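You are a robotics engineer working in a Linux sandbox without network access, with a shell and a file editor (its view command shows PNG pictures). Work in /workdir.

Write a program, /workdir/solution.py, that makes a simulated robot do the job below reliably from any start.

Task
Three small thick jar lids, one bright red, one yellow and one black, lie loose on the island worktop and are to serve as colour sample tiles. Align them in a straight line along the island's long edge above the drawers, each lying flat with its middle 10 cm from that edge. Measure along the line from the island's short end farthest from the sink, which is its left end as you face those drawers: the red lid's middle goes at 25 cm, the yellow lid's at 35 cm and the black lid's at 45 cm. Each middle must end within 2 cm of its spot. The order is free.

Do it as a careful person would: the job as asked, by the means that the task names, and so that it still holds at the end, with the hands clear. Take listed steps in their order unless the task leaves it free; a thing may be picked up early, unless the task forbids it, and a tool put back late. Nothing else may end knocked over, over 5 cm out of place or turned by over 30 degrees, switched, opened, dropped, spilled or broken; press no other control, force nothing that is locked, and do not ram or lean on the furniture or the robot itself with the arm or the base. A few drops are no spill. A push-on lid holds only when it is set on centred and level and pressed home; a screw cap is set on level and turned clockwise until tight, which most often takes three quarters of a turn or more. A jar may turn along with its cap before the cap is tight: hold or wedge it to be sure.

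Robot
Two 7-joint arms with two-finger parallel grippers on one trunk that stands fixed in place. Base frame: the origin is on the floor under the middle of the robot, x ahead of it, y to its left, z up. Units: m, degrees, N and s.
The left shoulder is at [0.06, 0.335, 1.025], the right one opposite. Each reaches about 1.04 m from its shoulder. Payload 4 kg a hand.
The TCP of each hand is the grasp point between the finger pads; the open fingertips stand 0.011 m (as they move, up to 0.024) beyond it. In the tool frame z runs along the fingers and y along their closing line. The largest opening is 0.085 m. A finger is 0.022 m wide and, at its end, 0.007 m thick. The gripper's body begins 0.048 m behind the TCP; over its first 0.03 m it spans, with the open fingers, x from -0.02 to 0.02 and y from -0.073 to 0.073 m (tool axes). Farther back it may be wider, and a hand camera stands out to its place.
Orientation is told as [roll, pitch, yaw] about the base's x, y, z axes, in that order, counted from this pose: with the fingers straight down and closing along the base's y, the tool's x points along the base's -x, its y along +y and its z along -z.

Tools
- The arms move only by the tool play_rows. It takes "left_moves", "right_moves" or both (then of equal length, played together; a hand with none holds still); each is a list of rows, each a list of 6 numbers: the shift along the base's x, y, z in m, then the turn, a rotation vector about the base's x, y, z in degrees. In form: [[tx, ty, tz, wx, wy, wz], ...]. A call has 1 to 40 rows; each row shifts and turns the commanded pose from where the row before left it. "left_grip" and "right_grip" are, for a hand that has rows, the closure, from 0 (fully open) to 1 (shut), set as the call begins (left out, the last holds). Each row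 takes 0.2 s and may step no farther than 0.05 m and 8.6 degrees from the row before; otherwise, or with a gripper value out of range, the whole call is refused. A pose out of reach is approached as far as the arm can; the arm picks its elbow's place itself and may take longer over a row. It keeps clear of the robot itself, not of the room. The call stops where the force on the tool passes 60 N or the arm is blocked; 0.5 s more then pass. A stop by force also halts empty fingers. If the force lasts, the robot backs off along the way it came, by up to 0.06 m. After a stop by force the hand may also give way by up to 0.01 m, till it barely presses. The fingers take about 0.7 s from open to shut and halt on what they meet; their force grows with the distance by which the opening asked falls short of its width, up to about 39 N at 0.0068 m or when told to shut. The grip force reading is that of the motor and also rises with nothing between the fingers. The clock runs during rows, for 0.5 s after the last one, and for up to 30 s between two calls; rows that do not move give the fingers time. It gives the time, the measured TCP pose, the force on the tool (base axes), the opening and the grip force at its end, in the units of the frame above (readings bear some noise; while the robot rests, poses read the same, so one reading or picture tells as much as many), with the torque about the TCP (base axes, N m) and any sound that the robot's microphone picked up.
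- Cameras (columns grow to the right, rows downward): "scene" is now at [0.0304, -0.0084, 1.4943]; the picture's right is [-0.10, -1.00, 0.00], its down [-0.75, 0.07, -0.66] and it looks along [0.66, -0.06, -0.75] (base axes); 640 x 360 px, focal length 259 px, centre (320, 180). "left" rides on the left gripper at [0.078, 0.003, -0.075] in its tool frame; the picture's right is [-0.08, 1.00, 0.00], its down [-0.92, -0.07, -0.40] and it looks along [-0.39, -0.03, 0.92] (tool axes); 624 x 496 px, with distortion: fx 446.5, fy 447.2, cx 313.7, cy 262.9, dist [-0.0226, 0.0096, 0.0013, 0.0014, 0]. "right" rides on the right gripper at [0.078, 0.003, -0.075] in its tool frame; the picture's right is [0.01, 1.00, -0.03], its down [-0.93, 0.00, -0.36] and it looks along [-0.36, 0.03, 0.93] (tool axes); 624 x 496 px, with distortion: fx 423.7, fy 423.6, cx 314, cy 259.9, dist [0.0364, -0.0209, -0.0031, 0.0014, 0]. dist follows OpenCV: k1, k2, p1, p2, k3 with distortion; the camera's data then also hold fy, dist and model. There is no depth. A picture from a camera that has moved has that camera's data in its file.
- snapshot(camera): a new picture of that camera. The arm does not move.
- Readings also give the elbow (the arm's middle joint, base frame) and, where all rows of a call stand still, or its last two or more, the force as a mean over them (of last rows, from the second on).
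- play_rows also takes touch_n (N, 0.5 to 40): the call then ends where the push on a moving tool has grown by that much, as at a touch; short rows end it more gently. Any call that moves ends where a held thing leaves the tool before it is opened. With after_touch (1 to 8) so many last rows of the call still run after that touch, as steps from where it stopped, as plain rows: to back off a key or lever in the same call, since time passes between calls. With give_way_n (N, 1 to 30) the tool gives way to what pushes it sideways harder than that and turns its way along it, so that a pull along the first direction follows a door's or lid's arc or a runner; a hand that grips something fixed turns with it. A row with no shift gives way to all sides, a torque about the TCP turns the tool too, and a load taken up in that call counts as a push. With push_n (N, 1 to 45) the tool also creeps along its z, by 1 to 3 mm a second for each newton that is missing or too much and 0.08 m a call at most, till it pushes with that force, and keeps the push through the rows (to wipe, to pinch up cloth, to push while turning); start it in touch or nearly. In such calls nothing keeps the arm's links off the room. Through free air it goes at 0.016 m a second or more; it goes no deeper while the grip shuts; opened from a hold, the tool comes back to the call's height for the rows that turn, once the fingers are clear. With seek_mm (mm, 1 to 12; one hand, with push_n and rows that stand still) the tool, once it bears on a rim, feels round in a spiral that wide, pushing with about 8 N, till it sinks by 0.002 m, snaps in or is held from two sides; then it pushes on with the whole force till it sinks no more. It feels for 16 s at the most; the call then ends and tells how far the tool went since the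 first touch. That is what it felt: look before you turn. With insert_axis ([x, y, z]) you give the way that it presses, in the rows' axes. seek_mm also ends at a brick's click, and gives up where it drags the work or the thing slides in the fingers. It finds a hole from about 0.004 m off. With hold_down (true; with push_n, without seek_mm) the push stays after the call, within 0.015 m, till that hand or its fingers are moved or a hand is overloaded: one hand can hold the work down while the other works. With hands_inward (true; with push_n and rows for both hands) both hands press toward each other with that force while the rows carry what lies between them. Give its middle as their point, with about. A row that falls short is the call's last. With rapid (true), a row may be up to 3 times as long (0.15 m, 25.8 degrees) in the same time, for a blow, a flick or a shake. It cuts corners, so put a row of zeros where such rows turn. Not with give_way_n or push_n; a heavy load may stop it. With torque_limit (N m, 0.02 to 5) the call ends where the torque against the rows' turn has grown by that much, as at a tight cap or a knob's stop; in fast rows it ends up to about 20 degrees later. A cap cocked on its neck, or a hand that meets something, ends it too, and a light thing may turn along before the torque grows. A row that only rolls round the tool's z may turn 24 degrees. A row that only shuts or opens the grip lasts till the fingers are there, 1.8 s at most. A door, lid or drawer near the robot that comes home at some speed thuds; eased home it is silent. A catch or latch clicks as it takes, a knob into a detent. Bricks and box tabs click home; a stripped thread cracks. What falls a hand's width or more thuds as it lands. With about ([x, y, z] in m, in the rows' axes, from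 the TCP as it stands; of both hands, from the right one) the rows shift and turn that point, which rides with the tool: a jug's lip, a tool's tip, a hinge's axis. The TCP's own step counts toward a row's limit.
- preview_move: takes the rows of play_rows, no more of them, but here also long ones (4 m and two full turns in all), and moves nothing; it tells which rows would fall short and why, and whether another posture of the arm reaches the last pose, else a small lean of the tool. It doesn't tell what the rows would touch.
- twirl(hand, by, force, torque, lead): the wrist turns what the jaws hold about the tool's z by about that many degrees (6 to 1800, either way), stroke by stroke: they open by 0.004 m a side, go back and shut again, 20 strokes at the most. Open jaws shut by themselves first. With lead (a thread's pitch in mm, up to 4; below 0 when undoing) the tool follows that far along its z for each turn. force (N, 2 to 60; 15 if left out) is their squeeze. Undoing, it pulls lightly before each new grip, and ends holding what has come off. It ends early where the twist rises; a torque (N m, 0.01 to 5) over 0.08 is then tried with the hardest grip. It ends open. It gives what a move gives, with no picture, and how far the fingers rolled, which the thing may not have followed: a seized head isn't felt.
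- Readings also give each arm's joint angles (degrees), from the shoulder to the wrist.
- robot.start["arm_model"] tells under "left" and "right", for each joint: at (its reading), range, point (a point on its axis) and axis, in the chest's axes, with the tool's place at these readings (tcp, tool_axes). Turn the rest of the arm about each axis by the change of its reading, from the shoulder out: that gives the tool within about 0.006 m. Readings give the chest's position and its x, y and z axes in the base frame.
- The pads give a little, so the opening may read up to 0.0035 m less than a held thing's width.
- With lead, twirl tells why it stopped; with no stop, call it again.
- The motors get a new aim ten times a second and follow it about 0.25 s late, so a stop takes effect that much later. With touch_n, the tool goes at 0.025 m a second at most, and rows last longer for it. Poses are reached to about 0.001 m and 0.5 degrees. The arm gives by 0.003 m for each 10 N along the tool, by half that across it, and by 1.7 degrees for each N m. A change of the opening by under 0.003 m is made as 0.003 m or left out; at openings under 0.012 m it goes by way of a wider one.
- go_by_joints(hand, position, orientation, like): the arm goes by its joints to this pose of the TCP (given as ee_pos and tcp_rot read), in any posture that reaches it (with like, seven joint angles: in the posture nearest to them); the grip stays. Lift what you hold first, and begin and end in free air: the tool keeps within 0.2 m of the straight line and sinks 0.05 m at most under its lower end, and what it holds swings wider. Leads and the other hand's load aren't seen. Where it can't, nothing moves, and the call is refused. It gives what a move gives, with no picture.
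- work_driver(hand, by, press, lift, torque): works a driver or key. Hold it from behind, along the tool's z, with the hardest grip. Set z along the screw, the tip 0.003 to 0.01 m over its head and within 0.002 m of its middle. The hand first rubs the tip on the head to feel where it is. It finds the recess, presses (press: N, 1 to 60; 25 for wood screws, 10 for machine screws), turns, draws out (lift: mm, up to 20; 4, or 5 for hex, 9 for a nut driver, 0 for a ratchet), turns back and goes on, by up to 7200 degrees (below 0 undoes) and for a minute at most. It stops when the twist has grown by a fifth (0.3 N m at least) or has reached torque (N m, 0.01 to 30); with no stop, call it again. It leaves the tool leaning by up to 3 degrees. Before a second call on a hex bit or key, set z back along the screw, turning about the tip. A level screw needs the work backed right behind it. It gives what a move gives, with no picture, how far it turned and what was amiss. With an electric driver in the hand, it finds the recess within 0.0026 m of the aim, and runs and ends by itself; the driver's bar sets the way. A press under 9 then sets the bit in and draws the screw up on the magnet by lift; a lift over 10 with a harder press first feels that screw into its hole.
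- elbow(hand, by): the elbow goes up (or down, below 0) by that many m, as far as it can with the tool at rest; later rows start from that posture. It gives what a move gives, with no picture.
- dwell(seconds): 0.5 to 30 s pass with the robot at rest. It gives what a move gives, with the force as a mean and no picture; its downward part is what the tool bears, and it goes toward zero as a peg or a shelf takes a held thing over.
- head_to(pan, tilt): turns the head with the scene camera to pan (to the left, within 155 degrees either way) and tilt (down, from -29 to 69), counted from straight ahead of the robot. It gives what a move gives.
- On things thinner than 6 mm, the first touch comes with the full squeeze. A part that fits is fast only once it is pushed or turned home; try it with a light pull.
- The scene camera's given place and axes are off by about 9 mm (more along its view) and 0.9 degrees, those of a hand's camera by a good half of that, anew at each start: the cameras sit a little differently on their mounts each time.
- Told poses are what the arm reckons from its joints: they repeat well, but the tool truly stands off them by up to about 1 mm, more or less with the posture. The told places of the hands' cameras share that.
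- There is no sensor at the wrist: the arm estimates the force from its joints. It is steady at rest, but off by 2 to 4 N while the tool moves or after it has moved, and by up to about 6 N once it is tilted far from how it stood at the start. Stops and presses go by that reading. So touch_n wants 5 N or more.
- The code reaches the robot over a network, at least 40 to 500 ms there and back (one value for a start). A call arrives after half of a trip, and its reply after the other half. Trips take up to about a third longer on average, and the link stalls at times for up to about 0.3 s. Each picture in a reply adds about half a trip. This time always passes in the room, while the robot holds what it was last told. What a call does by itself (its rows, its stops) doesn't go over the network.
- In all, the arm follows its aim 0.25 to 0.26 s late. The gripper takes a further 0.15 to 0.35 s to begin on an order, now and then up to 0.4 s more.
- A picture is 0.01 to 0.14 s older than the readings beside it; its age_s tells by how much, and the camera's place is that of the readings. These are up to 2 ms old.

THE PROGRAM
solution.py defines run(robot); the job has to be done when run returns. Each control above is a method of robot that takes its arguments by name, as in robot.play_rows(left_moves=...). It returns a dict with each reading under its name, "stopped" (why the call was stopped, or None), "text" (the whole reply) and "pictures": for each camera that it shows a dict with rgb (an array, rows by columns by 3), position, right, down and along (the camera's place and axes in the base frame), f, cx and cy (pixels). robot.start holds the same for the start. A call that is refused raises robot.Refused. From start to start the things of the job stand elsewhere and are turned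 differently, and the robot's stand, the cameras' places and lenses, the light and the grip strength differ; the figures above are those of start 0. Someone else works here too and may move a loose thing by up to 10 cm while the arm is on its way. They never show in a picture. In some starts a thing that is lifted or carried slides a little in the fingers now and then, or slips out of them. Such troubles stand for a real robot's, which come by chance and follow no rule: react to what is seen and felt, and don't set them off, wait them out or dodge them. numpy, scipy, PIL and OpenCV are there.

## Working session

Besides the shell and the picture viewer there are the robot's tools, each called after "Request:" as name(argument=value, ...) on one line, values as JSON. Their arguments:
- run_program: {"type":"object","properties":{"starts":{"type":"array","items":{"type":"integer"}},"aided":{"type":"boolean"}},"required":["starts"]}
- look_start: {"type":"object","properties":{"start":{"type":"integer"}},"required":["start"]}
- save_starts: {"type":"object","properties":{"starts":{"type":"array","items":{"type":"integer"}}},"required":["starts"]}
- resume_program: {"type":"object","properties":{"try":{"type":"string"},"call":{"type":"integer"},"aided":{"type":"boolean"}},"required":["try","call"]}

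Start 0 reads:
clock: 0.0
left_ee_pos: [0.4363, 0.1453, 1.1024]
left_tcp_rot: [0.0, 0.0, 0.0]
left_wrist_force: [0.0, 0.0, 0.0]
left_ft_torque: [0.0, 0.0, 0.0]
left_grip_width: 0.0852
left_finger_force: 0.0
left_joint angles: [-1.1, 18.5, -39.0, 78.2, 11.5, 87.3, 143.0]
left_elbow: [0.1888, 0.3391, 1.425]
right_ee_pos: [0.406, -0.2161, 1.1598]
right_tcp_rot: [0.0, 0.0, 0.0]
right_wrist_force: [0.0, 0.0, 0.0]
right_ft_torque: [0.0, 0.0, 0.0]
right_grip_width: 0.0852
right_finger_force: 0.0
right_joint angles: [136.3, -22.9, 89.7, 79.8, 23.2, 99.4, 137.4]
right_elbow: [0.182, -0.43, 1.4149]
chest position: [-0.0001, -0.0, 1.0249]
chest axes: [[1.0, 0.0002, 0.0], [-0.0002, 1.0, 0.0], [0.0, 0.0, 1.0]]
head pan, tilt: [-5.6, 48.5]
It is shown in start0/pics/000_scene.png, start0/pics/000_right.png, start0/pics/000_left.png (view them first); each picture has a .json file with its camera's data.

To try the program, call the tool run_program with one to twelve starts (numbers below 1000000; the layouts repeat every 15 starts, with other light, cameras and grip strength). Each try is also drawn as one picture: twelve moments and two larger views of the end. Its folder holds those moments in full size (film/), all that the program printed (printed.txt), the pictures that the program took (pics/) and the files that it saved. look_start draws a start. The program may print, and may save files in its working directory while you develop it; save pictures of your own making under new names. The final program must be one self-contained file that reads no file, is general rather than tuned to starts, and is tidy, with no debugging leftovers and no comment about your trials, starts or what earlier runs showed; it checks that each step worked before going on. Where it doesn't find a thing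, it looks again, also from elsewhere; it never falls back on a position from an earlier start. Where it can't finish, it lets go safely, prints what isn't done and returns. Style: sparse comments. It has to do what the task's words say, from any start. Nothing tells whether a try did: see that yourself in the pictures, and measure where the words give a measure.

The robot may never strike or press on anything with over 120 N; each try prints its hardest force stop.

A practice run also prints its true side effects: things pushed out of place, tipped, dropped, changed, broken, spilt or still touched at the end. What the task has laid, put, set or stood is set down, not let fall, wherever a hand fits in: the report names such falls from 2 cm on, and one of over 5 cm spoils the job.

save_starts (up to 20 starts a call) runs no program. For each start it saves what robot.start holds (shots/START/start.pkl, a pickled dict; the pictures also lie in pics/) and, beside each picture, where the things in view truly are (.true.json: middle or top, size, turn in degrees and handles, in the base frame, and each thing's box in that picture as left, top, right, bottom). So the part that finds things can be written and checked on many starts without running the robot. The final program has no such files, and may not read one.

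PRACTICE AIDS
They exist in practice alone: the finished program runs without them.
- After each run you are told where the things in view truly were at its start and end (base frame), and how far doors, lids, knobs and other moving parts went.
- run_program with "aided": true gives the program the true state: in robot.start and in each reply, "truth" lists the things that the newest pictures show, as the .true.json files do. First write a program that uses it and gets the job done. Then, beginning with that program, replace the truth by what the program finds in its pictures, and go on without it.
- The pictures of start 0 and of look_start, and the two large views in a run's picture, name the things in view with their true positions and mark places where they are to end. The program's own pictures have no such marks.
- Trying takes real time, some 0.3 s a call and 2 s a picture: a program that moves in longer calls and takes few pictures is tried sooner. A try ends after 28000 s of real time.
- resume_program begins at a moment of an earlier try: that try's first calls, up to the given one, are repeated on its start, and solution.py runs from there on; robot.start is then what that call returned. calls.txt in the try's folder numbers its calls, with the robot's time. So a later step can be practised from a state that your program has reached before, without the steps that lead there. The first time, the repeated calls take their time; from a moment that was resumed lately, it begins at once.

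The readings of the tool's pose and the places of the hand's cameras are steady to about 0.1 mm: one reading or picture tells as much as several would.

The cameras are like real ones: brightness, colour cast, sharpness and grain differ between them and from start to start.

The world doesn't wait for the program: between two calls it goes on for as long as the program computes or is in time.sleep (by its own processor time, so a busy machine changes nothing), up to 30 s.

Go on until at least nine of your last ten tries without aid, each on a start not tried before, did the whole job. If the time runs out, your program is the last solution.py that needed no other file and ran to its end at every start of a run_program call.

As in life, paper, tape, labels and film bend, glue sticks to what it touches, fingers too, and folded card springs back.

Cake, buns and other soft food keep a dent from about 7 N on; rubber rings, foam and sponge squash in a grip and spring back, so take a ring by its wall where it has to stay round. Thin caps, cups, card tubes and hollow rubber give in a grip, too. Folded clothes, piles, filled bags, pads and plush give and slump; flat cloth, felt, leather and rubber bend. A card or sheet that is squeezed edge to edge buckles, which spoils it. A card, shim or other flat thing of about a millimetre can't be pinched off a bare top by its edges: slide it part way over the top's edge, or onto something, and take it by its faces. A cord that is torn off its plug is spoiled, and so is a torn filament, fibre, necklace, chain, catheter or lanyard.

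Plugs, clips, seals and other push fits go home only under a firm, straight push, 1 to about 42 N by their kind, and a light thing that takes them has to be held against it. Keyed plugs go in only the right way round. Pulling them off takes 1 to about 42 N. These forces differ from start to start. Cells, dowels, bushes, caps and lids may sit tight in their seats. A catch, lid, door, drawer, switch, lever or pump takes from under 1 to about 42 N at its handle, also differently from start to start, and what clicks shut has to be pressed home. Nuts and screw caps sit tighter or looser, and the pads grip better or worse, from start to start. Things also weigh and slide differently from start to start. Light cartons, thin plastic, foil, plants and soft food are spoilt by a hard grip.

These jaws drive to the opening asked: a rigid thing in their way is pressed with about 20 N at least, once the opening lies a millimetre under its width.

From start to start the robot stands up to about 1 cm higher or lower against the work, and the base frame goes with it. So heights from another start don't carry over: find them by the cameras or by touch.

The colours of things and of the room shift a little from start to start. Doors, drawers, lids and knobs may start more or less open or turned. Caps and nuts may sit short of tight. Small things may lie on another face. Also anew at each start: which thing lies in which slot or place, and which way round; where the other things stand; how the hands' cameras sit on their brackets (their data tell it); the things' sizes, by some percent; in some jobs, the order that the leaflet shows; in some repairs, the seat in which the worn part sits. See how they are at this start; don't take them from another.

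```bash
cd /workdir; ls -laR . | head -50; for f in start0/pics/*.json; do echo $f; cat $f; echo; done
```

```text
.:
total 16
drwxr-xr-x  4 agent agent 4096 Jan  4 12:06 .
drwxr-xr-x 22 root  root  4096 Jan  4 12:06 ..
drwxr-xr-x  2 agent agent 4096 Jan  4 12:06 pics
drwxr-xr-x  3 agent agent 4096 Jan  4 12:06 start0

./pics:
total 8
drwxr-xr-x 2 agent agent 4096 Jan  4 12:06 .
drwxr-xr-x 4 agent agent 4096 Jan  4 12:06 ..

./start0:
total 12
drwxr-xr-x 3 agent agent 4096 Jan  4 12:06 .
drwxr-xr-x 4 agent agent 4096 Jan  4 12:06 ..
drwxr-xr-x 2 agent agent 4096 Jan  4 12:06 pics

./start0/pics:
total 1080
drwxr-xr-x 2 agent agent   4096 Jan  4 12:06 .
drwxr-xr-x 3 agent agent   4096 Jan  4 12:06 ..
-rw-r--r-- 1 agent agent    276 Jan  1  1970 000_left.json
-rw-r--r-- 1 agent agent 355170 Jan  1  1970 000_left.png
-rw-r--r-- 1 agent agent    276 Jan  1  1970 000_right.json
-rw-r--r-- 1 agent agent 419233 Jan  1  1970 000_right.png
-rw-r--r-- 1 agent agent    199 Jan  1  1970 000_scene.json
-rw-r--r-- 1 agent agent 305146 Jan  1  1970 000_scene.png
start0/pics/000_left.json
{"position": [0.3586, 0.1488, 1.1763], "right": [0.0777, 0.997, 0.0006], "down": [0.9158, -0.0716, 0.3953], "along": [0.3942, -0.0302, -0.9185], "f": 446.5, "cx": 313.7, "cy": 262.9, "fy": 447.2, "dist": [-0.0226, 0.0096, 0.0013, 0.0014, 0], "model": "radial", "age_s": 0.045}
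start0/pics/000_right.json
{"position": [0.327, -0.2129, 1.235], "right": [-0.0079, 0.9996, 0.0285], "down": [0.9335, -0.0029, 0.3588], "along": [0.3587, 0.0295, -0.933], "f": 423.7, "cx": 314.0, "cy": 259.9, "fy": 423.6, "dist": [0.0364, -0.0209, -0.0031, 0.0014, 0], "model": "radial", "age_s": 0.031}
start0/pics/000_scene.json
{"position": [0.0304, -0.0084, 1.4943], "right": [-0.0975, -0.9952, 0.0], "down": [-0.7457, 0.073, -0.6623], "along": [0.6591, -0.0646, -0.7492], "f": 259.2, "cx": 320.0, "cy": 180.0, "age_s": 0.031}
```

View /workdir/start0/pics/000_scene.png

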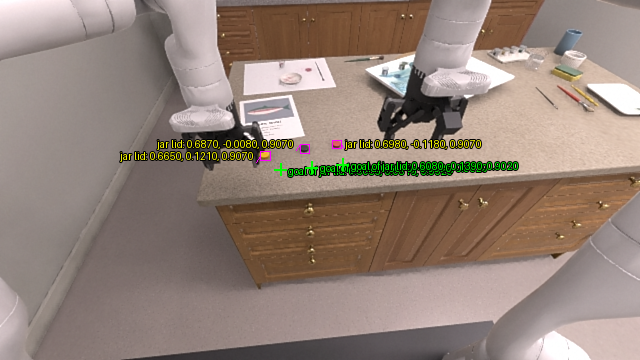

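View /workdir/start0/pics/000_left.png

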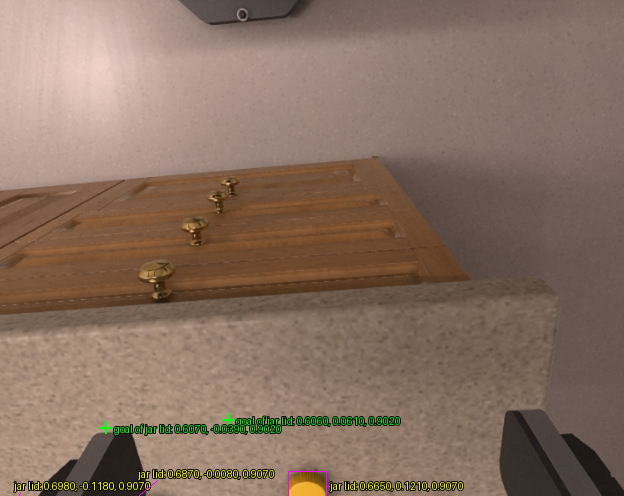

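View /workdir/start0/pics/000_right.png

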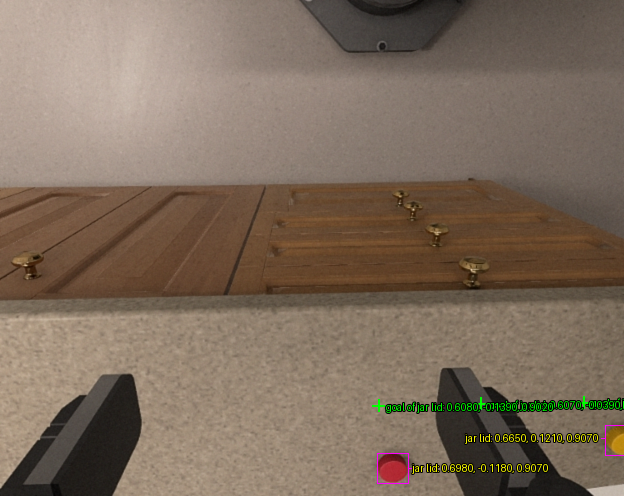

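Request:
save_starts(starts=[0,1,2,3,4,5,6,7,8,9,10,11,12,13,14,15,16,17,18,19])

```text
shots/0: start.pkl, pics/000_scene.true.json, pics/000_right.true.json, pics/000_left.true.json
shots/1: start.pkl, pics/000_scene.true.json, pics/000_right.true.json, pics/000_left.true.json
shots/2: start.pkl, pics/000_scene.true.json, pics/000_right.true.json, pics/000_left.true.json
shots/3: start.pkl, pics/000_scene.true.json, pics/000_right.true.json, pics/000_left.true.json
shots/4: start.pkl, pics/000_scene.true.json, pics/000_right.true.json, pics/000_left.true.json
shots/5: start.pkl, pics/000_scene.true.json, pics/000_right.true.json, pics/000_left.true.json
shots/6: start.pkl, pics/000_scene.true.json, pics/000_right.true.json, pics/000_left.true.json
shots/7: start.pkl, pics/000_scene.true.json, pics/000_right.true.json, pics/000_left.true.json
shots/8: start.pkl, pics/000_scene.true.json, pics/000_right.true.json, pics/000_left.true.json
shots/9: start.pkl, pics/000_scene.true.json, pics/000_right.true.json, pics/000_left.true.json
shots/10: start.pkl, pics/000_scene.true.json, pics/000_right.true.json, pics/000_left.true.json
shots/11: start.pkl, pics/000_scene.true.json, pics/000_right.true.json, pics/000_left.true.json
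shots/12: start.pkl, pics/000_scene.true.json, pics/000_right.true.json, pics/000_left.true.json
shots/13: start.pkl, pics/000_scene.true.json, pics/000_right.true.json, pics/000_left.true.json
shots/14: start.pkl, pics/000_scene.true.json, pics/000_right.true.json, pics/000_left.true.json
shots/15: start.pkl, pics/000_scene.true.json, pics/000_right.true.json, pics/000_left.true.json
shots/16: start.pkl, pics/000_scene.true.json, pics/000_right.true.json, pics/000_left.true.json
shots/17: start.pkl, pics/000_scene.true.json, pics/000_right.true.json, pics/000_left.true.json
shots/18: start.pkl, pics/000_scene.true.json, pics/000_right.true.json, pics/000_left.true.json
shots/19: start.pkl, pics/000_scene.true.json, pics/000_right.true.json, pics/000_left.true.json
```

```bash
cd /workdir; ls shots/0 shots/0/pics; cat shots/0/pics/000_scene.true.json; python3 -c "
import pickle
d=pickle.load(open('shots/0/start.pkl','rb'))
for k,v in d.items():
    if k=='pictures':
        for c,p in v.items(): print(c,{a:(b if a!='rgb' else b.shape) for a,b in p.items()})
    else: print(k,repr(v))
"; nproc; python3 -c "import cv2,scipy,numpy;print(cv2.__version__,scipy.__version__,numpy.__version__)"
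```

```text
shots/0:
pics
start.pkl

shots/0/pics:
000_left.json
000_left.png
000_left.true.json
000_right.json
000_right.png
000_right.true.json
000_scene.json
000_scene.png
000_scene.true.json
{"time_s": 0.0, "things": [{"name": "jar lid", "centre": [0.698, -0.118, 0.907], "size": [0.03, 0.03, 0.011], "yaw": -89.0, "tilt": 0, "foot_top_z": [0.901, 0.912], "box": [332, 140, 341, 148]}, {"name": "jar lid", "centre": [0.665, 0.121, 0.907], "size": [0.03, 0.03, 0.011], "yaw": -89.0, "tilt": 0, "foot_top_z": [0.901, 0.912], "box": [260, 151, 270, 160]}, {"name": "jar lid", "centre": [0.687, -0.008, 0.907], "size": [0.03, 0.03, 0.011], "yaw": -89.0, "tilt": 0, "foot_top_z": [0.901, 0.912], "box": [300, 144, 309, 153]}]}stopped None
text 'clock: 0.0\nleft_ee_pos: [0.4363, 0.1453, 1.1024]\nleft_tcp_rot: [0.0, 0.0, 0.0]\nleft_wrist_force: [0.0, 0.0, 0.0]\nleft_ft_torque: [0.0, 0.0, 0.0]\nleft_grip_width: 0.0852\nleft_finger_force: 0.0\nleft_joint angles: [-1.1, 18.5, -39.0, 78.2, 11.5, 87.3, 143.0]\nleft_elbow: [0.1888, 0.3391, 1.425]\nright_ee_pos: [0.406, -0.2161, 1.1598]\nright_tcp_rot: [0.0, 0.0, 0.0]\nright_wrist_force: [0.0, 0.0, 0.0]\nright_ft_torque: [0.0, 0.0, 0.0]\nright_grip_width: 0.0852\nright_finger_force: 0.0\nright_joint angles: [136.3, -22.9, 89.7, 79.8, 23.2, 99.4, 137.4]\nright_elbow: [0.182, -0.43, 1.4149]\nchest position: [-0.0001, -0.0, 1.0249]\nchest axes: [[1.0, 0.0002, 0.0], [-0.0002, 1.0, 0.0], [0.0, 0.0, 1.0]]\nhead pan, tilt: [-5.6, 48.5]'
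clock 0.0
left_ee_pos [0.4363, 0.1453, 1.1024]
left_tcp_rot [0.0, 0.0, 0.0]
left_wrist_force [0.0, 0.0, 0.0]
left_ft_torque [0.0, 0.0, 0.0]
left_grip_width 0.0852
left_finger_force 0.0
left_joint angles [-1.1, 18.5, -39.0, 78.2, 11.5, 87.3, 143.0]
left_elbow [0.1888, 0.3391, 1.425]
right_ee_pos [0.406, -0.2161, 1.1598]
right_tcp_rot [0.0, 0.0, 0.0]
right_wrist_force [0.0, 0.0, 0.0]
right_ft_torque [0.0, 0.0, 0.0]
right_grip_width 0.0852
right_finger_force 0.0
right_joint angles [136.3, -22.9, 89.7, 79.8, 23.2, 99.4, 137.4]
right_elbow [0.182, -0.43, 1.4149]
chest position [-0.0001, -0.0, 1.0249]
chest axes [[1.0, 0.0002, 0.0], [-0.0002, 1.0, 0.0], [0.0, 0.0, 1.0]]
head pan, tilt [-5.6, 48.5]
scene {'position': array([ 0.0304, -0.0084,  1.4943]), 'right': array([-0.0975, -0.9952,  0.    ]), 'down': array([-0.7457,  0.073 , -0.6623]), 'along': array([ 0.6591, -0.0646, -0.7492]), 'f': 259.2, 'cx': 320.0, 'cy': 180.0, 'age_s': 0.031, 'rgb': (360, 640, 3)}
right {'position': array([ 0.327 , -0.2129,  1.235 ]), 'right': array([-0.0079,  0.9996,  0.0285]), 'down': array([ 0.9335, -0.0029,  0.3588]), 'along': array([ 0.3587,  0.0295, -0.933 ]), 'f': 423.7, 'cx': 314.0, 'cy': 259.9, 'fy': 423.6, 'dist': array([ 0.0364, -0.0209, -0.0031,  0.0014,  0.    ]), 'model': 'radial', 'age_s': 0.031, 'rgb': (496, 624, 3)}
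left {'position': array([0.3586, 0.1488, 1.1763]), 'right': array([7.77e-02, 9.97e-01, 6.00e-04]), 'down': array([ 0.9158, -0.0716,  0.3953]), 'along': array([ 0.3942, -0.0302, -0.9185]), 'f': 446.5, 'cx': 313.7, 'cy': 262.9, 'fy': 447.2, 'dist': array([-0.0226,  0.0096,  0.0013,  0.0014,  0.    ]), 'model': 'radial', 'age_s': 0.045, 'rgb': (496, 624, 3)}
arm_model {'left': {'at': [-1.11, 18.46, -39.01, 78.2, 11.51, 87.34, 143.05], 'range': [[-175.0, 175.0], [-126.0, 126.0], [-175.0, 175.0], [2.0, 145.0], [-175.0, 175.0], [-117.0, 117.0], [-175.0, 175.0]], 'point': [[0.06, 0.33, -0.1284], [0.0599, 0.3354, 0.0], [0.1264, 0.343, 0.1996], [0.1892, 0.3393, 0.4004], [0.3519, 0.2091, 0.3919], [0.4363, 0.1453, 0.387], [0.4361, 0.1452, 0.2195]], 'axis': [[0.0, 0.0, -1.0], [-0.0194, 0.9998, 0.0], [0.3165, 0.0061, 0.9486], [0.5819, 0.7884, -0.1993], [0.798, -0.6008, -0.0468], [0.6015, 0.7989, 0.0], [-0.0003, 0.0003, -1.0]], 'slides': [False, False, False, False, False, False, False], 'tcp': [0.4361, 0.1452, 0.0775], 'tool_axes': [[-1.0, 0.0004, 0.0003], [0.0004, 1.0, 0.0003], [-0.0003, 0.0003, -1.0]]}, 'right': {'at': [136.27, -22.85, 89.67, 79.83, 23.18, 99.43, 137.41], 'range': [[-175.0, 175.0], [-126.0, 126.0], [-175.0, 175.0], [2.0, 145.0], [-175.0, 175.0], [-117.0, 117.0], [-175.0, 175.0]], 'point': [[0.06, -0.33, -0.1284], [0.0637, -0.3261, 0.0], [0.1272, -0.378, 0.1939], [0.1819, -0.4304, 0.3902], [0.329, -0.2873, 0.4271], [0.4058, -0.2164, 0.4445], [0.4058, -0.2162, 0.2771]], 'axis': [[0.0, 0.0, 1.0], [-0.6913, -0.7226, 0.0], [-0.2806, 0.2685, -0.9215], [-0.6699, 0.6328, 0.3883], [-0.7261, -0.6675, -0.1649], [-0.6768, 0.7362, 0.0001], [-0.0008, -0.0008, 1.0]], 'slides': [False, False, False, False, False, False, False], 'tcp': [0.4059, -0.2161, 0.135], 'tool_axes': [[-1.0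, 0.0, -0.0008], [0.0, 1.0, 0.0008], [0.0008, 0.0008, -1.0]]}}
2
4.12.0 1.16.1 2.3.5
```

```bash
cd /workdir; mkdir -p dev; cat > dev/mont.py <<'E'
import pickle,numpy as np,cv2
for name,rng in (('a',range(0,8)),('b',range(8,16))):
    ims=[]
    for s in rng:
        d=pickle.load(open(f'shots/{s}/start.pkl','rb'))
        im=d['pictures']['scene']['rgb'][:,:,::-1].copy()
        cv2.putText(im,str(s),(10,30),0,1,(0,0,255),2)
        ims.append(im)
    cv2.imwrite(f'dev/m_{name}.png',np.vstack([np.hstack(ims[i:i+2]) for i in range(0,8,2)]))
E
python3 dev/mont.py
```

```text
(no output)
```

View /workdir/dev/m_a.png

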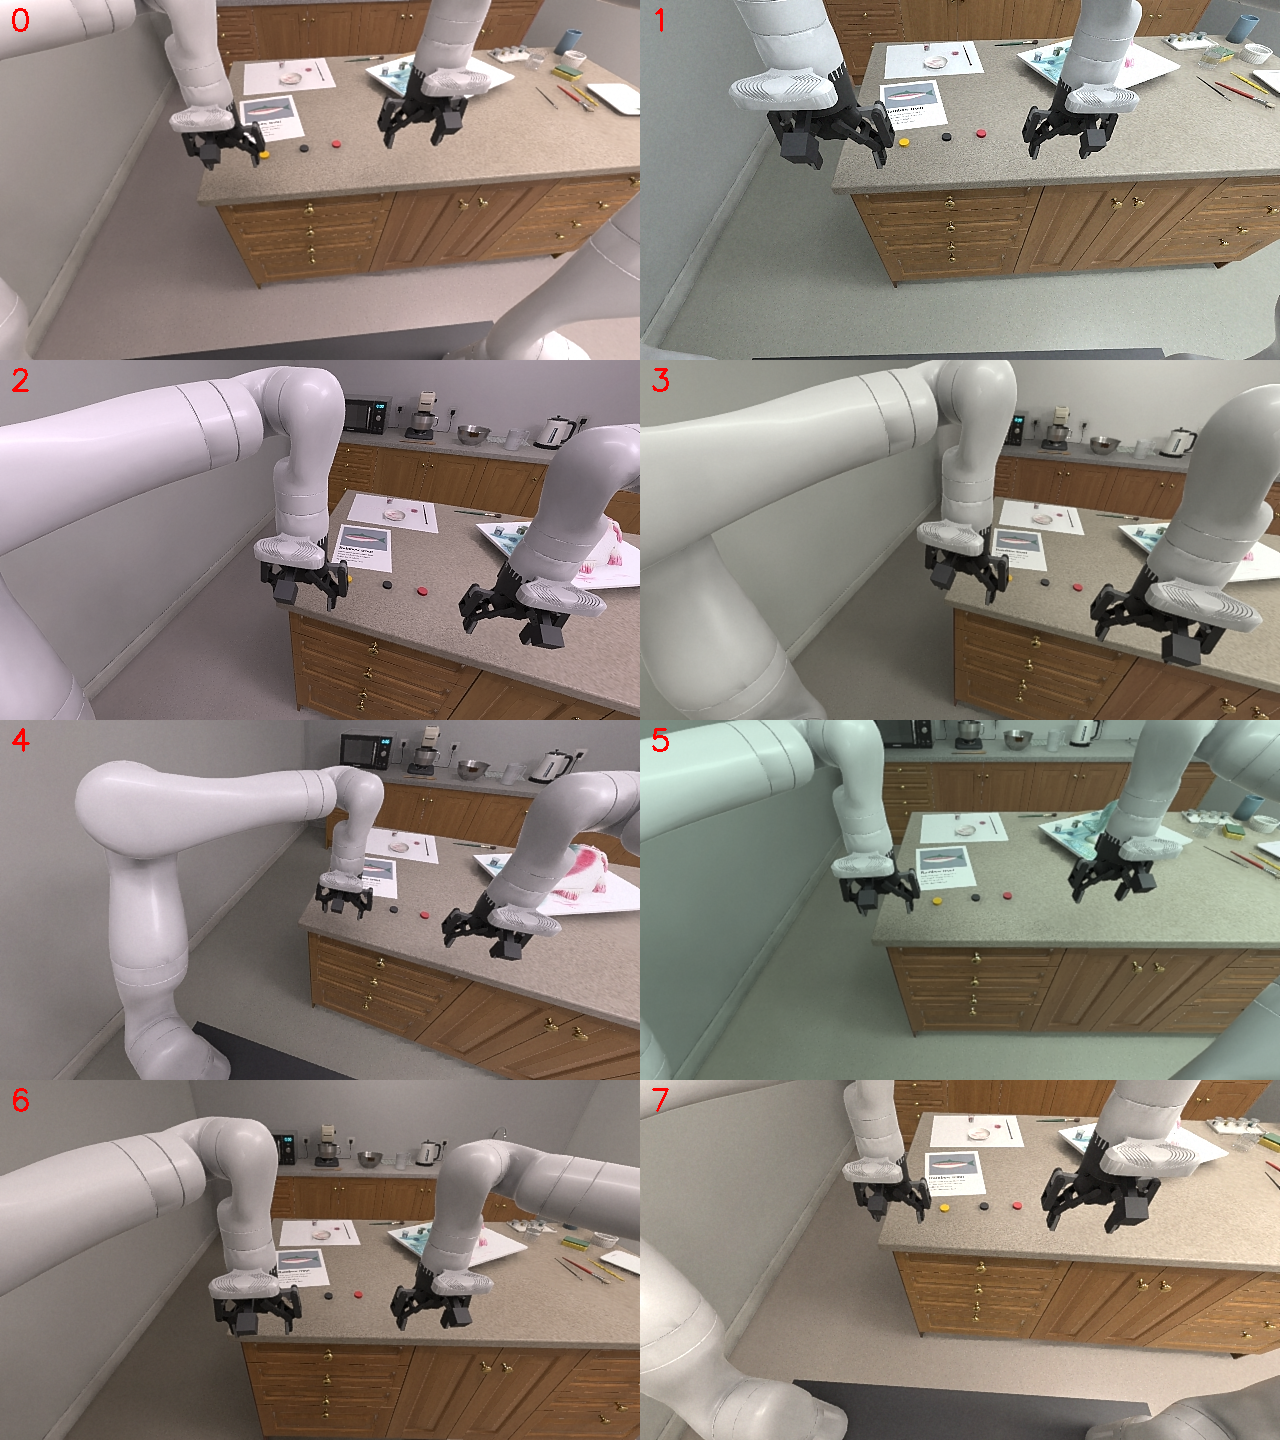

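View /workdir/dev/m_b.png

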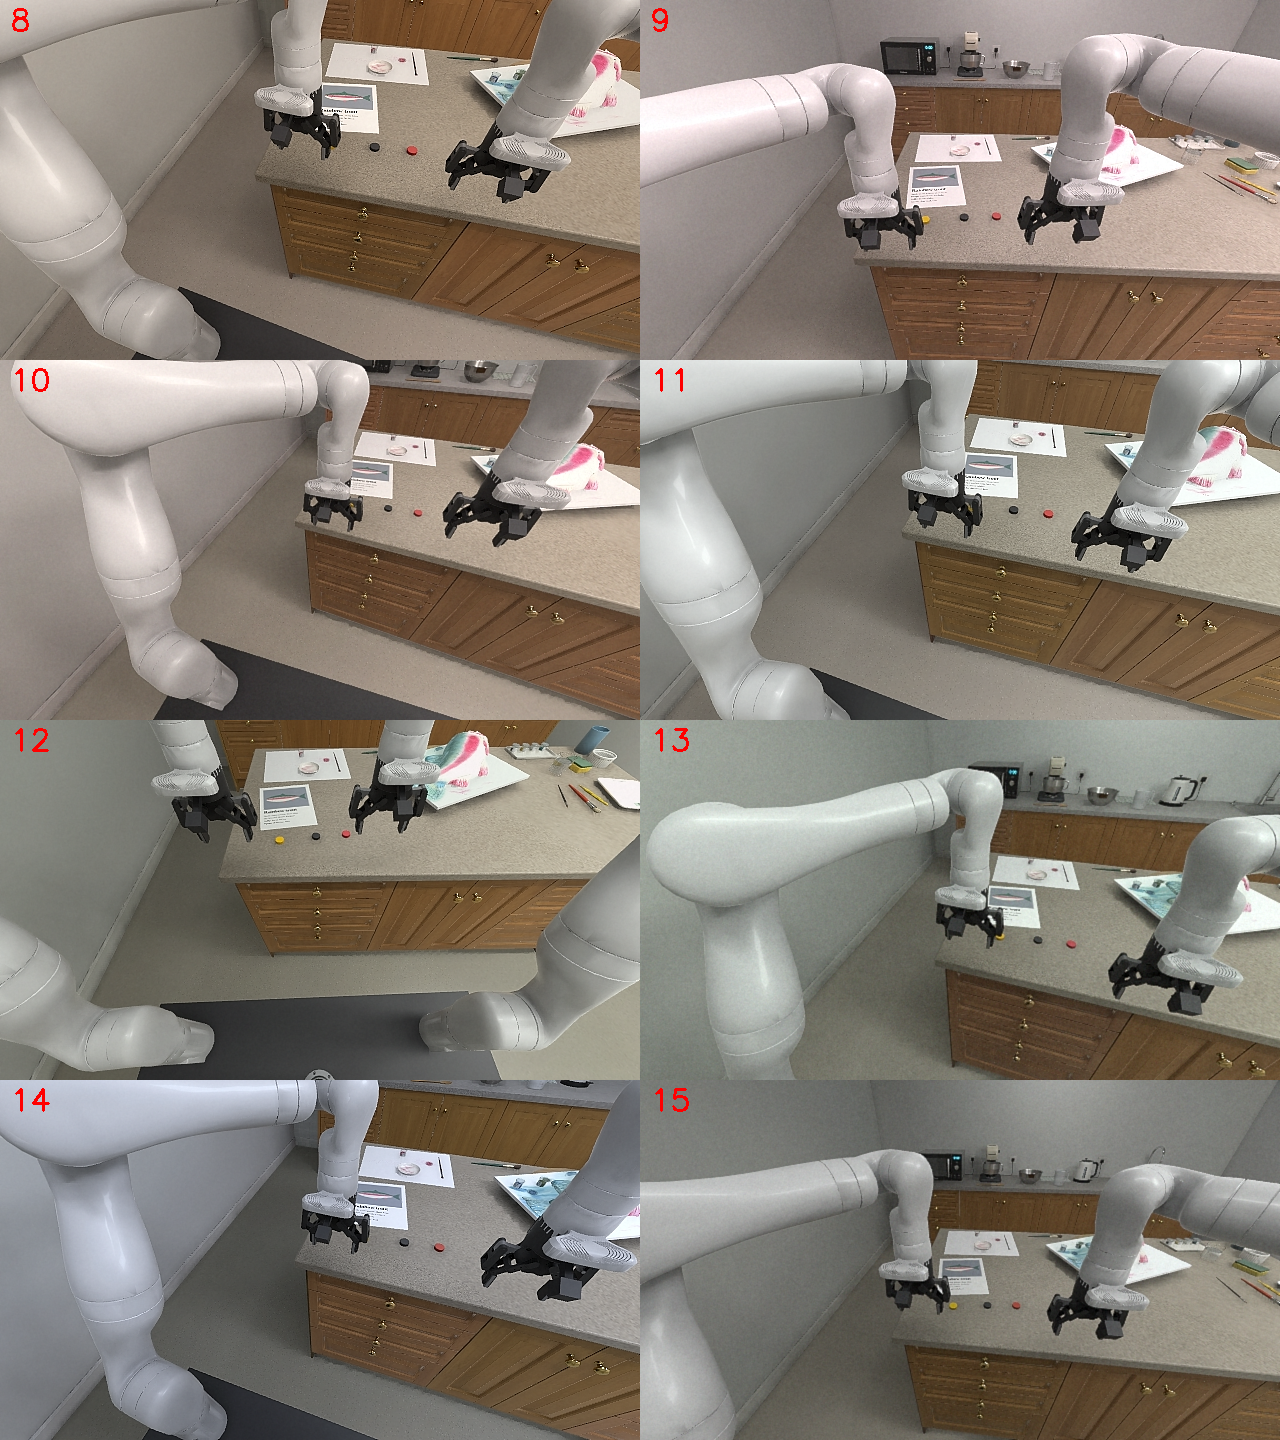

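```bash
cd /workdir; python3 -c "
import pickle,json
for s in range(20):
    d=pickle.load(open(f'shots/{s}/start.pkl','rb'))
    t=json.load(open(f'shots/{s}/pics/000_scene.true.json'))
    print(s,d['left_ee_pos'],d['right_ee_pos'],d['left_tcp_rot'],d['head pan, tilt'],d['chest position'],d['pictures']['scene']['f'])
    for x in t['things']: print('    ',x)
"
```

```text
0 [0.4363, 0.1453, 1.1024] [0.406, -0.2161, 1.1598] [0.0, 0.0, 0.0] [-5.6, 48.5] [-0.0001, -0.0, 1.0249] 259.2
     {'name': 'jar lid', 'centre': [0.698, -0.118, 0.907], 'size': [0.03, 0.03, 0.011], 'yaw': -89.0, 'tilt': 0, 'foot_top_z': [0.901, 0.912], 'box': [332, 140, 341, 148]}
     {'name': 'jar lid', 'centre': [0.665, 0.121, 0.907], 'size': [0.03, 0.03, 0.011], 'yaw': -89.0, 'tilt': 0, 'foot_top_z': [0.901, 0.912], 'box': [260, 151, 270, 160]}
     {'name': 'jar lid', 'centre': [0.687, -0.008, 0.907], 'size': [0.03, 0.03, 0.011], 'yaw': -89.0, 'tilt': 0, 'foot_top_z': [0.901, 0.912], 'box': [300, 144, 309, 153]}
1 [0.3398, 0.1612, 1.1852] [0.4194, -0.1888, 1.1194] [0.0, 0.0, 0.0] [-1.0, 49.6] [0.0001, 0.0002, 1.0248] 282.8
     {'name': 'jar lid', 'centre': [0.735, -0.081, 0.898], 'size': [0.03, 0.03, 0.011], 'yaw': -88.0, 'tilt': 0, 'foot_top_z': [0.893, 0.904], 'box': [336, 129, 346, 138]}
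     {'name': 'jar lid', 'centre': [0.696, 0.158, 0.898], 'size': [0.03, 0.03, 0.011], 'yaw': -88.0, 'tilt': 0, 'foot_top_z': [0.893, 0.904], 'box': [259, 138, 270, 148]}
     {'name': 'jar lid', 'centre': [0.721, 0.029, 0.898], 'size': [0.03, 0.03, 0.011], 'yaw': -88.0, 'tilt': 0, 'foot_top_z': [0.893, 0.904], 'box': [302, 133, 312, 142]}
2 [0.3557, 0.1216, 1.1609] [0.4027, -0.2199, 1.1167] [0.1, -0.1, 0.0] [12.7, 35.5] [-0.0003, -0.0, 1.0249] 260.7
     {'name': 'jar lid', 'centre': [0.699, -0.165, 0.902], 'size': [0.03, 0.03, 0.011], 'yaw': -96.0, 'tilt': 0, 'foot_top_z': [0.897, 0.908], 'box': [417, 227, 428, 236]}
     {'name': 'jar lid', 'centre': [0.695, 0.077, 0.902], 'size': [0.03, 0.03, 0.011], 'yaw': -96.0, 'tilt': 0, 'foot_top_z': [0.897, 0.908]}
     {'name': 'jar lid', 'centre': [0.701, -0.055, 0.902], 'size': [0.03, 0.03, 0.011], 'yaw': -96.0, 'tilt': 0, 'foot_top_z': [0.897, 0.908], 'box': [382, 221, 392, 230]}
3 [0.3377, 0.1664, 1.1862] [0.3586, -0.1122, 1.1656] [0.0, 0.0, 0.0] [23.5, 34.0] [0.0, -0.0, 1.0248] 248.6
     {'name': 'jar lid', 'centre': [0.779, -0.083, 0.896], 'size': [0.03, 0.03, 0.011], 'yaw': -84.0, 'tilt': 0, 'foot_top_z': [0.89, 0.901], 'box': [433, 224, 443, 232]}
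     {'name': 'jar lid', 'centre': [0.725, 0.153, 0.896], 'size': [0.03, 0.03, 0.011], 'yaw': -84.0, 'tilt': 0, 'foot_top_z': [0.89, 0.901]}
     {'name': 'jar lid', 'centre': [0.758, 0.025, 0.896], 'size': [0.03, 0.03, 0.011], 'yaw': -84.0, 'tilt': 0, 'foot_top_z': [0.89, 0.901], 'box': [400, 219, 410, 227]}
4 [0.4529, 0.0787, 1.0692] [0.4034, -0.2204, 1.0979] [0.0, 0.0, 0.1] [17.5, 43.1] [0.0, -0.0, 1.0249] 223.0
     {'name': 'jar lid', 'centre': [0.677, -0.193, 0.908], 'size': [0.03, 0.03, 0.011], 'yaw': -94.0, 'tilt': 0, 'foot_top_z': [0.902, 0.913], 'box': [420, 191, 429, 199]}
     {'name': 'jar lid', 'centre': [0.663, 0.049, 0.908], 'size': [0.03, 0.03, 0.011], 'yaw': -94.0, 'tilt': 0, 'foot_top_z': [0.902, 0.913]}
     {'name': 'jar lid', 'centre': [0.675, -0.082, 0.908], 'size': [0.03, 0.03, 0.011], 'yaw': -94.0, 'tilt': 0, 'foot_top_z': [0.902, 0.913], 'box': [389, 186, 398, 194]}
     {'name': 'top tool cabinet drawer', 'centre': [0.732, -0.086, 0.773], 'handles': [[0.501, -0.071, 0.791]], 'moves': 'slides', 'axis': [-1.0, 0.07, 0.0], 'now': 0.0, 'shut_open': [0.0, 0.475], 'box': [309, 212, 473, 274]}
5 [0.4443, 0.1176, 1.1175] [0.4324, -0.3283, 1.1334] [0.0, 0.0, 0.0] [-5.3, 42.2] [-0.0, -0.0001, 1.0248] 264.4
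     {'name': 'jar lid', 'centre': [0.707, -0.22, 0.897], 'size': [0.03, 0.03, 0.011], 'yaw': -95.0, 'tilt': 0, 'foot_top_z': [0.892, 0.903], 'box': [363, 172, 372, 180]}
     {'name': 'jar lid', 'centre': [0.697, 0.022, 0.897], 'size': [0.03, 0.03, 0.011], 'yaw': -95.0, 'tilt': 0, 'foot_top_z': [0.892, 0.903], 'box': [293, 177, 302, 186]}
     {'name': 'jar lid', 'centre': [0.706, -0.109, 0.897], 'size': [0.03, 0.03, 0.011], 'yaw': -95.0, 'tilt': 0, 'foot_top_z': [0.892, 0.903], 'box': [331, 174, 340, 182]}
6 [0.3685, 0.0759, 1.1555] [0.3872, -0.2471, 1.1296] [0.0, 0.0, 0.0] [-3.5, 33.8] [-0.0, -0.0001, 1.0246] 255.1
     {'name': 'jar lid', 'centre': [0.738, -0.203, 0.905], 'size': [0.03, 0.03, 0.011], 'yaw': -95.0, 'tilt': 0, 'foot_top_z': [0.9, 0.911], 'box': [354, 211, 363, 219]}
     {'name': 'jar lid', 'centre': [0.728, 0.039, 0.905], 'size': [0.03, 0.03, 0.011], 'yaw': -95.0, 'tilt': 0, 'foot_top_z': [0.9, 0.911]}
     {'name': 'jar lid', 'centre': [0.737, -0.092, 0.905], 'size': [0.03, 0.03, 0.011], 'yaw': -95.0, 'tilt': 0, 'foot_top_z': [0.9, 0.911], 'box': [324, 212, 333, 220]}
7 [0.4291, 0.1651, 1.0999] [0.3349, -0.1714, 1.1904] [0.0, 0.0, 0.0] [2.1, 53.3] [0.0, 0.0001, 1.0247] 259.5
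     {'name': 'jar lid', 'centre': [0.7, -0.143, 0.912], 'size': [0.03, 0.03, 0.011], 'yaw': -91.0, 'tilt': 0, 'foot_top_z': [0.906, 0.917], 'box': [373, 122, 382, 130]}
     {'name': 'jar lid', 'centre': [0.673, 0.097, 0.912], 'size': [0.03, 0.03, 0.011], 'yaw': -91.0, 'tilt': 0, 'foot_top_z': [0.906, 0.917], 'box': [300, 124, 309, 133]}
     {'name': 'jar lid', 'centre': [0.691, -0.033, 0.912], 'size': [0.03, 0.03, 0.011], 'yaw': -91.0, 'tilt': 0, 'foot_top_z': [0.906, 0.917], 'box': [340, 122, 349, 131]}
8 [0.4148, 0.1979, 1.0959] [0.4366, -0.1439, 1.0799] [0.0, 0.0, 0.0] [19.9, 51.2] [-0.0, -0.0001, 1.0247] 286.8
     {'name': 'jar lid', 'centre': [0.703, -0.029, 0.898], 'size': [0.03, 0.03, 0.011], 'yaw': -84.0, 'tilt': 0, 'foot_top_z': [0.893, 0.904], 'box': [406, 146, 418, 156]}
     {'name': 'jar lid', 'centre': [0.647, 0.206, 0.898], 'size': [0.03, 0.03, 0.011], 'yaw': -84.0, 'tilt': 0, 'foot_top_z': [0.893, 0.904]}
     {'name': 'jar lid', 'centre': [0.681, 0.079, 0.898], 'size': [0.03, 0.03, 0.011], 'yaw': -84.0, 'tilt': 0, 'foot_top_z': [0.893, 0.904], 'box': [369, 143, 380, 152]}
9 [0.4437, 0.1199, 1.0975] [0.4115, -0.2062, 1.1393] [0.0, 0.0, 0.0] [-3.0, 34.3] [-0.0001, 0.0001, 1.0248] 264.4
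     {'name': 'jar lid', 'centre': [0.729, -0.168, 0.905], 'size': [0.03, 0.03, 0.011], 'yaw': -95.0, 'tilt': 0, 'foot_top_z': [0.9, 0.911], 'box': [352, 212, 361, 221]}
     {'name': 'jar lid', 'centre': [0.72, 0.073, 0.905], 'size': [0.03, 0.03, 0.011], 'yaw': -95.0, 'tilt': 0, 'foot_top_z': [0.9, 0.911], 'box': [282, 216, 290, 225]}
     {'name': 'jar lid', 'centre': [0.729, -0.058, 0.905], 'size': [0.03, 0.03, 0.011], 'yaw': -95.0, 'tilt': 0, 'foot_top_z': [0.9, 0.911], 'box': [320, 213, 329, 222]}
10 [0.4455, 0.1139, 1.0741] [0.4169, -0.1942, 1.1405] [0.0, 0.0, 0.0] [15.6, 47.7] [0.0001, 0.0001, 1.0247] 231.0
     {'name': 'jar lid', 'centre': [0.75, -0.151, 0.913], 'size': [0.03, 0.03, 0.011], 'yaw': -95.0, 'tilt': 0, 'foot_top_z': [0.907, 0.918], 'box': [413, 150, 422, 157]}
     {'name': 'jar lid', 'centre': [0.749, -0.041, 0.913], 'size': [0.03, 0.03, 0.011], 'yaw': -95.0, 'tilt': 0, 'foot_top_z': [0.907, 0.918], 'box': [384, 145, 392, 152]}
11 [0.4256, 0.1748, 1.0932] [0.4376, -0.1414, 1.0924] [-0.1, 0.0, 0.0] [18.3, 47.3] [-0.0001, -0.0002, 1.0248] 286.5
     {'name': 'jar lid', 'centre': [0.77, -0.043, 0.9], 'size': [0.03, 0.03, 0.011], 'yaw': -87.0, 'tilt': 0, 'foot_top_z': [0.895, 0.906], 'box': [403, 150, 414, 159]}
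     {'name': 'jar lid', 'centre': [0.727, 0.195, 0.9], 'size': [0.03, 0.03, 0.011], 'yaw': -87.0, 'tilt': 0, 'foot_top_z': [0.895, 0.906]}
     {'name': 'jar lid', 'centre': [0.754, 0.066, 0.9], 'size': [0.03, 0.03, 0.011], 'yaw': -87.0, 'tilt': 0, 'foot_top_z': [0.895, 0.906], 'box': [369, 146, 379, 154]}
12 [0.422, 0.1821, 1.1415] [0.4333, -0.1542, 1.1452] [0.4, 0.1, 0.5] [-2.8, 56.6] [-0.0, 0.0001, 1.025] 230.6
     {'name': 'jar lid', 'centre': [0.687, -0.125, 0.911], 'size': [0.03, 0.03, 0.011], 'yaw': -91.0, 'tilt': 0, 'foot_top_z': [0.905, 0.916], 'box': [342, 110, 350, 118]}
     {'name': 'jar lid', 'centre': [0.662, 0.115, 0.911], 'size': [0.03, 0.03, 0.011], 'yaw': -91.0, 'tilt': 0, 'foot_top_z': [0.905, 0.916], 'box': [275, 117, 284, 125]}
     {'name': 'jar lid', 'centre': [0.679, -0.015, 0.911], 'size': [0.03, 0.03, 0.011], 'yaw': -91.0, 'tilt': 0, 'foot_top_z': [0.905, 0.916], 'box': [312, 113, 320, 120]}
13 [0.4342, 0.1517, 1.1304] [0.4118, -0.2044, 1.0952] [-0.1, -0.1, -0.2] [19.1, 33.4] [-0.0001, -0.0001, 1.0247] 255.4
     {'name': 'jar lid', 'centre': [0.74, -0.122, 0.906], 'size': [0.03, 0.03, 0.011], 'yaw': -89.0, 'tilt': 0, 'foot_top_z': [0.9, 0.911], 'box': [426, 220, 436, 229]}
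     {'name': 'jar lid', 'centre': [0.704, 0.117, 0.906], 'size': [0.03, 0.03, 0.011], 'yaw': -89.0, 'tilt': 0, 'foot_top_z': [0.9, 0.911], 'box': [356, 214, 364, 221]}
     {'name': 'jar lid', 'centre': [0.727, -0.012, 0.906], 'size': [0.03, 0.03, 0.011], 'yaw': -89.0, 'tilt': 0, 'foot_top_z': [0.9, 0.911], 'box': [393, 216, 403, 224]}
14 [0.4404, 0.1304, 1.0804] [0.4029, -0.2216, 1.119] [0.0, 0.1, 0.1] [19.6, 48.2] [-0.0, 0.0001, 1.0249] 265.7
     {'name': 'jar lid', 'centre': [0.713, -0.151, 0.896], 'size': [0.03, 0.03, 0.011], 'yaw': -89.0, 'tilt': 0, 'foot_top_z': [0.891, 0.902], 'box': [434, 163, 445, 172]}
     {'name': 'jar lid', 'centre': [0.68, 0.088, 0.896], 'size': [0.03, 0.03, 0.011], 'yaw': -89.0, 'tilt': 0, 'foot_top_z': [0.891, 0.902]}
     {'name': 'jar lid', 'centre': [0.701, -0.041, 0.896], 'size': [0.03, 0.03, 0.011], 'yaw': -89.0, 'tilt': 0, 'foot_top_z': [0.891, 0.902], 'box': [399, 158, 409, 167]}
15 [0.4301, 0.1627, 1.1261] [0.4128, -0.2016, 1.1132] [0.1, -0.2, 0.1] [6.9, 32.4] [-0.0001, 0.0001, 1.0248] 222.1
     {'name': 'jar lid', 'centre': [0.698, -0.118, 0.907], 'size': [0.03, 0.03, 0.011], 'yaw': -89.0, 'tilt': 0, 'foot_top_z': [0.901, 0.912], 'box': [372, 222, 380, 230]}
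     {'name': 'jar lid', 'centre': [0.665, 0.121, 0.907], 'size': [0.03, 0.03, 0.011], 'yaw': -89.0, 'tilt': 0, 'foot_top_z': [0.901, 0.912], 'box': [309, 223, 317, 230]}
     {'name': 'jar lid', 'centre': [0.687, -0.008, 0.907], 'size': [0.03, 0.03, 0.011], 'yaw': -89.0, 'tilt': 0, 'foot_top_z': [0.901, 0.912], 'box': [343, 222, 351, 229]}
16 [0.3505, 0.1374, 1.1795] [0.4201, -0.1873, 1.1038] [0.0, 0.0, 0.0] [6.4, 34.6] [-0.0, 0.0002, 1.0248] 234.0
     {'name': 'jar lid', 'centre': [0.735, -0.081, 0.898], 'size': [0.03, 0.03, 0.011], 'yaw': -88.0, 'tilt': 0, 'foot_top_z': [0.893, 0.904], 'box': [361, 208, 369, 216]}
     {'name': 'jar lid', 'centre': [0.696, 0.158, 0.898], 'size': [0.03, 0.03, 0.011], 'yaw': -88.0, 'tilt': 0, 'foot_top_z': [0.893, 0.904]}
     {'name': 'jar lid', 'centre': [0.721, 0.029, 0.898], 'size': [0.03, 0.03, 0.011], 'yaw': -88.0, 'tilt': 0, 'foot_top_z': [0.893, 0.904], 'box': [333, 209, 341, 216]}
17 [0.3566, 0.1197, 1.1489] [0.4516, -0.3021, 1.1008] [0.0, 0.0, 0.0] [10.3, 34.8] [-0.0001, 0.0002, 1.0249] 236.3
     {'name': 'jar lid', 'centre': [0.699, -0.165, 0.902], 'size': [0.03, 0.03, 0.011], 'yaw': -96.0, 'tilt': 0, 'foot_top_z': [0.897, 0.908], 'box': [393, 218, 402, 226]}
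     {'name': 'jar lid', 'centre': [0.695, 0.077, 0.902], 'size': [0.03, 0.03, 0.011], 'yaw': -96.0, 'tilt': 0, 'foot_top_z': [0.897, 0.908], 'box': [331, 211, 337, 219]}
     {'name': 'jar lid', 'centre': [0.701, -0.055, 0.902], 'size': [0.03, 0.03, 0.011], 'yaw': -96.0, 'tilt': 0, 'foot_top_z': [0.897, 0.908], 'box': [363, 214, 372, 222]}
18 [0.4302, 0.1621, 1.1134] [0.3401, -0.1599, 1.1824] [0.1, -0.1, 0.0] [0.8, 51.9] [0.0, -0.0001, 1.0249] 250.8
     {'name': 'jar lid', 'centre': [0.779, -0.083, 0.896], 'size': [0.03, 0.03, 0.011], 'yaw': -84.0, 'tilt': 0, 'foot_top_z': [0.89, 0.901], 'box': [337, 118, 346, 126]}
     {'name': 'jar lid', 'centre': [0.725, 0.153, 0.896], 'size': [0.03, 0.03, 0.011], 'yaw': -84.0, 'tilt': 0, 'foot_top_z': [0.89, 0.901], 'box': [273, 126, 280, 134]}
     {'name': 'jar lid', 'centre': [0.758, 0.025, 0.896], 'size': [0.03, 0.03, 0.011], 'yaw': -84.0, 'tilt': 0, 'foot_top_z': [0.89, 0.901], 'box': [308, 121, 316, 129]}
19 [0.4483, 0.1008, 1.1242] [0.3695, -0.2739, 1.1686] [0.0, 0.0, 0.0] [-4.3, 40.8] [-0.0001, -0.0001, 1.0248] 280.8
     {'name': 'jar lid', 'centre': [0.677, -0.193, 0.908], 'size': [0.03, 0.03, 0.011], 'yaw': -94.0, 'tilt': 0, 'foot_top_z': [0.902, 0.913], 'box': [356, 184, 366, 193]}
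     {'name': 'jar lid', 'centre': [0.663, 0.048, 0.908], 'size': [0.03, 0.03, 0.011], 'yaw': -94.0, 'tilt': 0, 'foot_top_z': [0.902, 0.913], 'box': [278, 190, 288, 200]}
     {'name': 'jar lid', 'centre': [0.675, -0.083, 0.908], 'size': [0.03, 0.03, 0.011], 'yaw': -94.0, 'tilt': 0, 'foot_top_z': [0.902, 0.913], 'box': [321, 186, 331, 195]}
```

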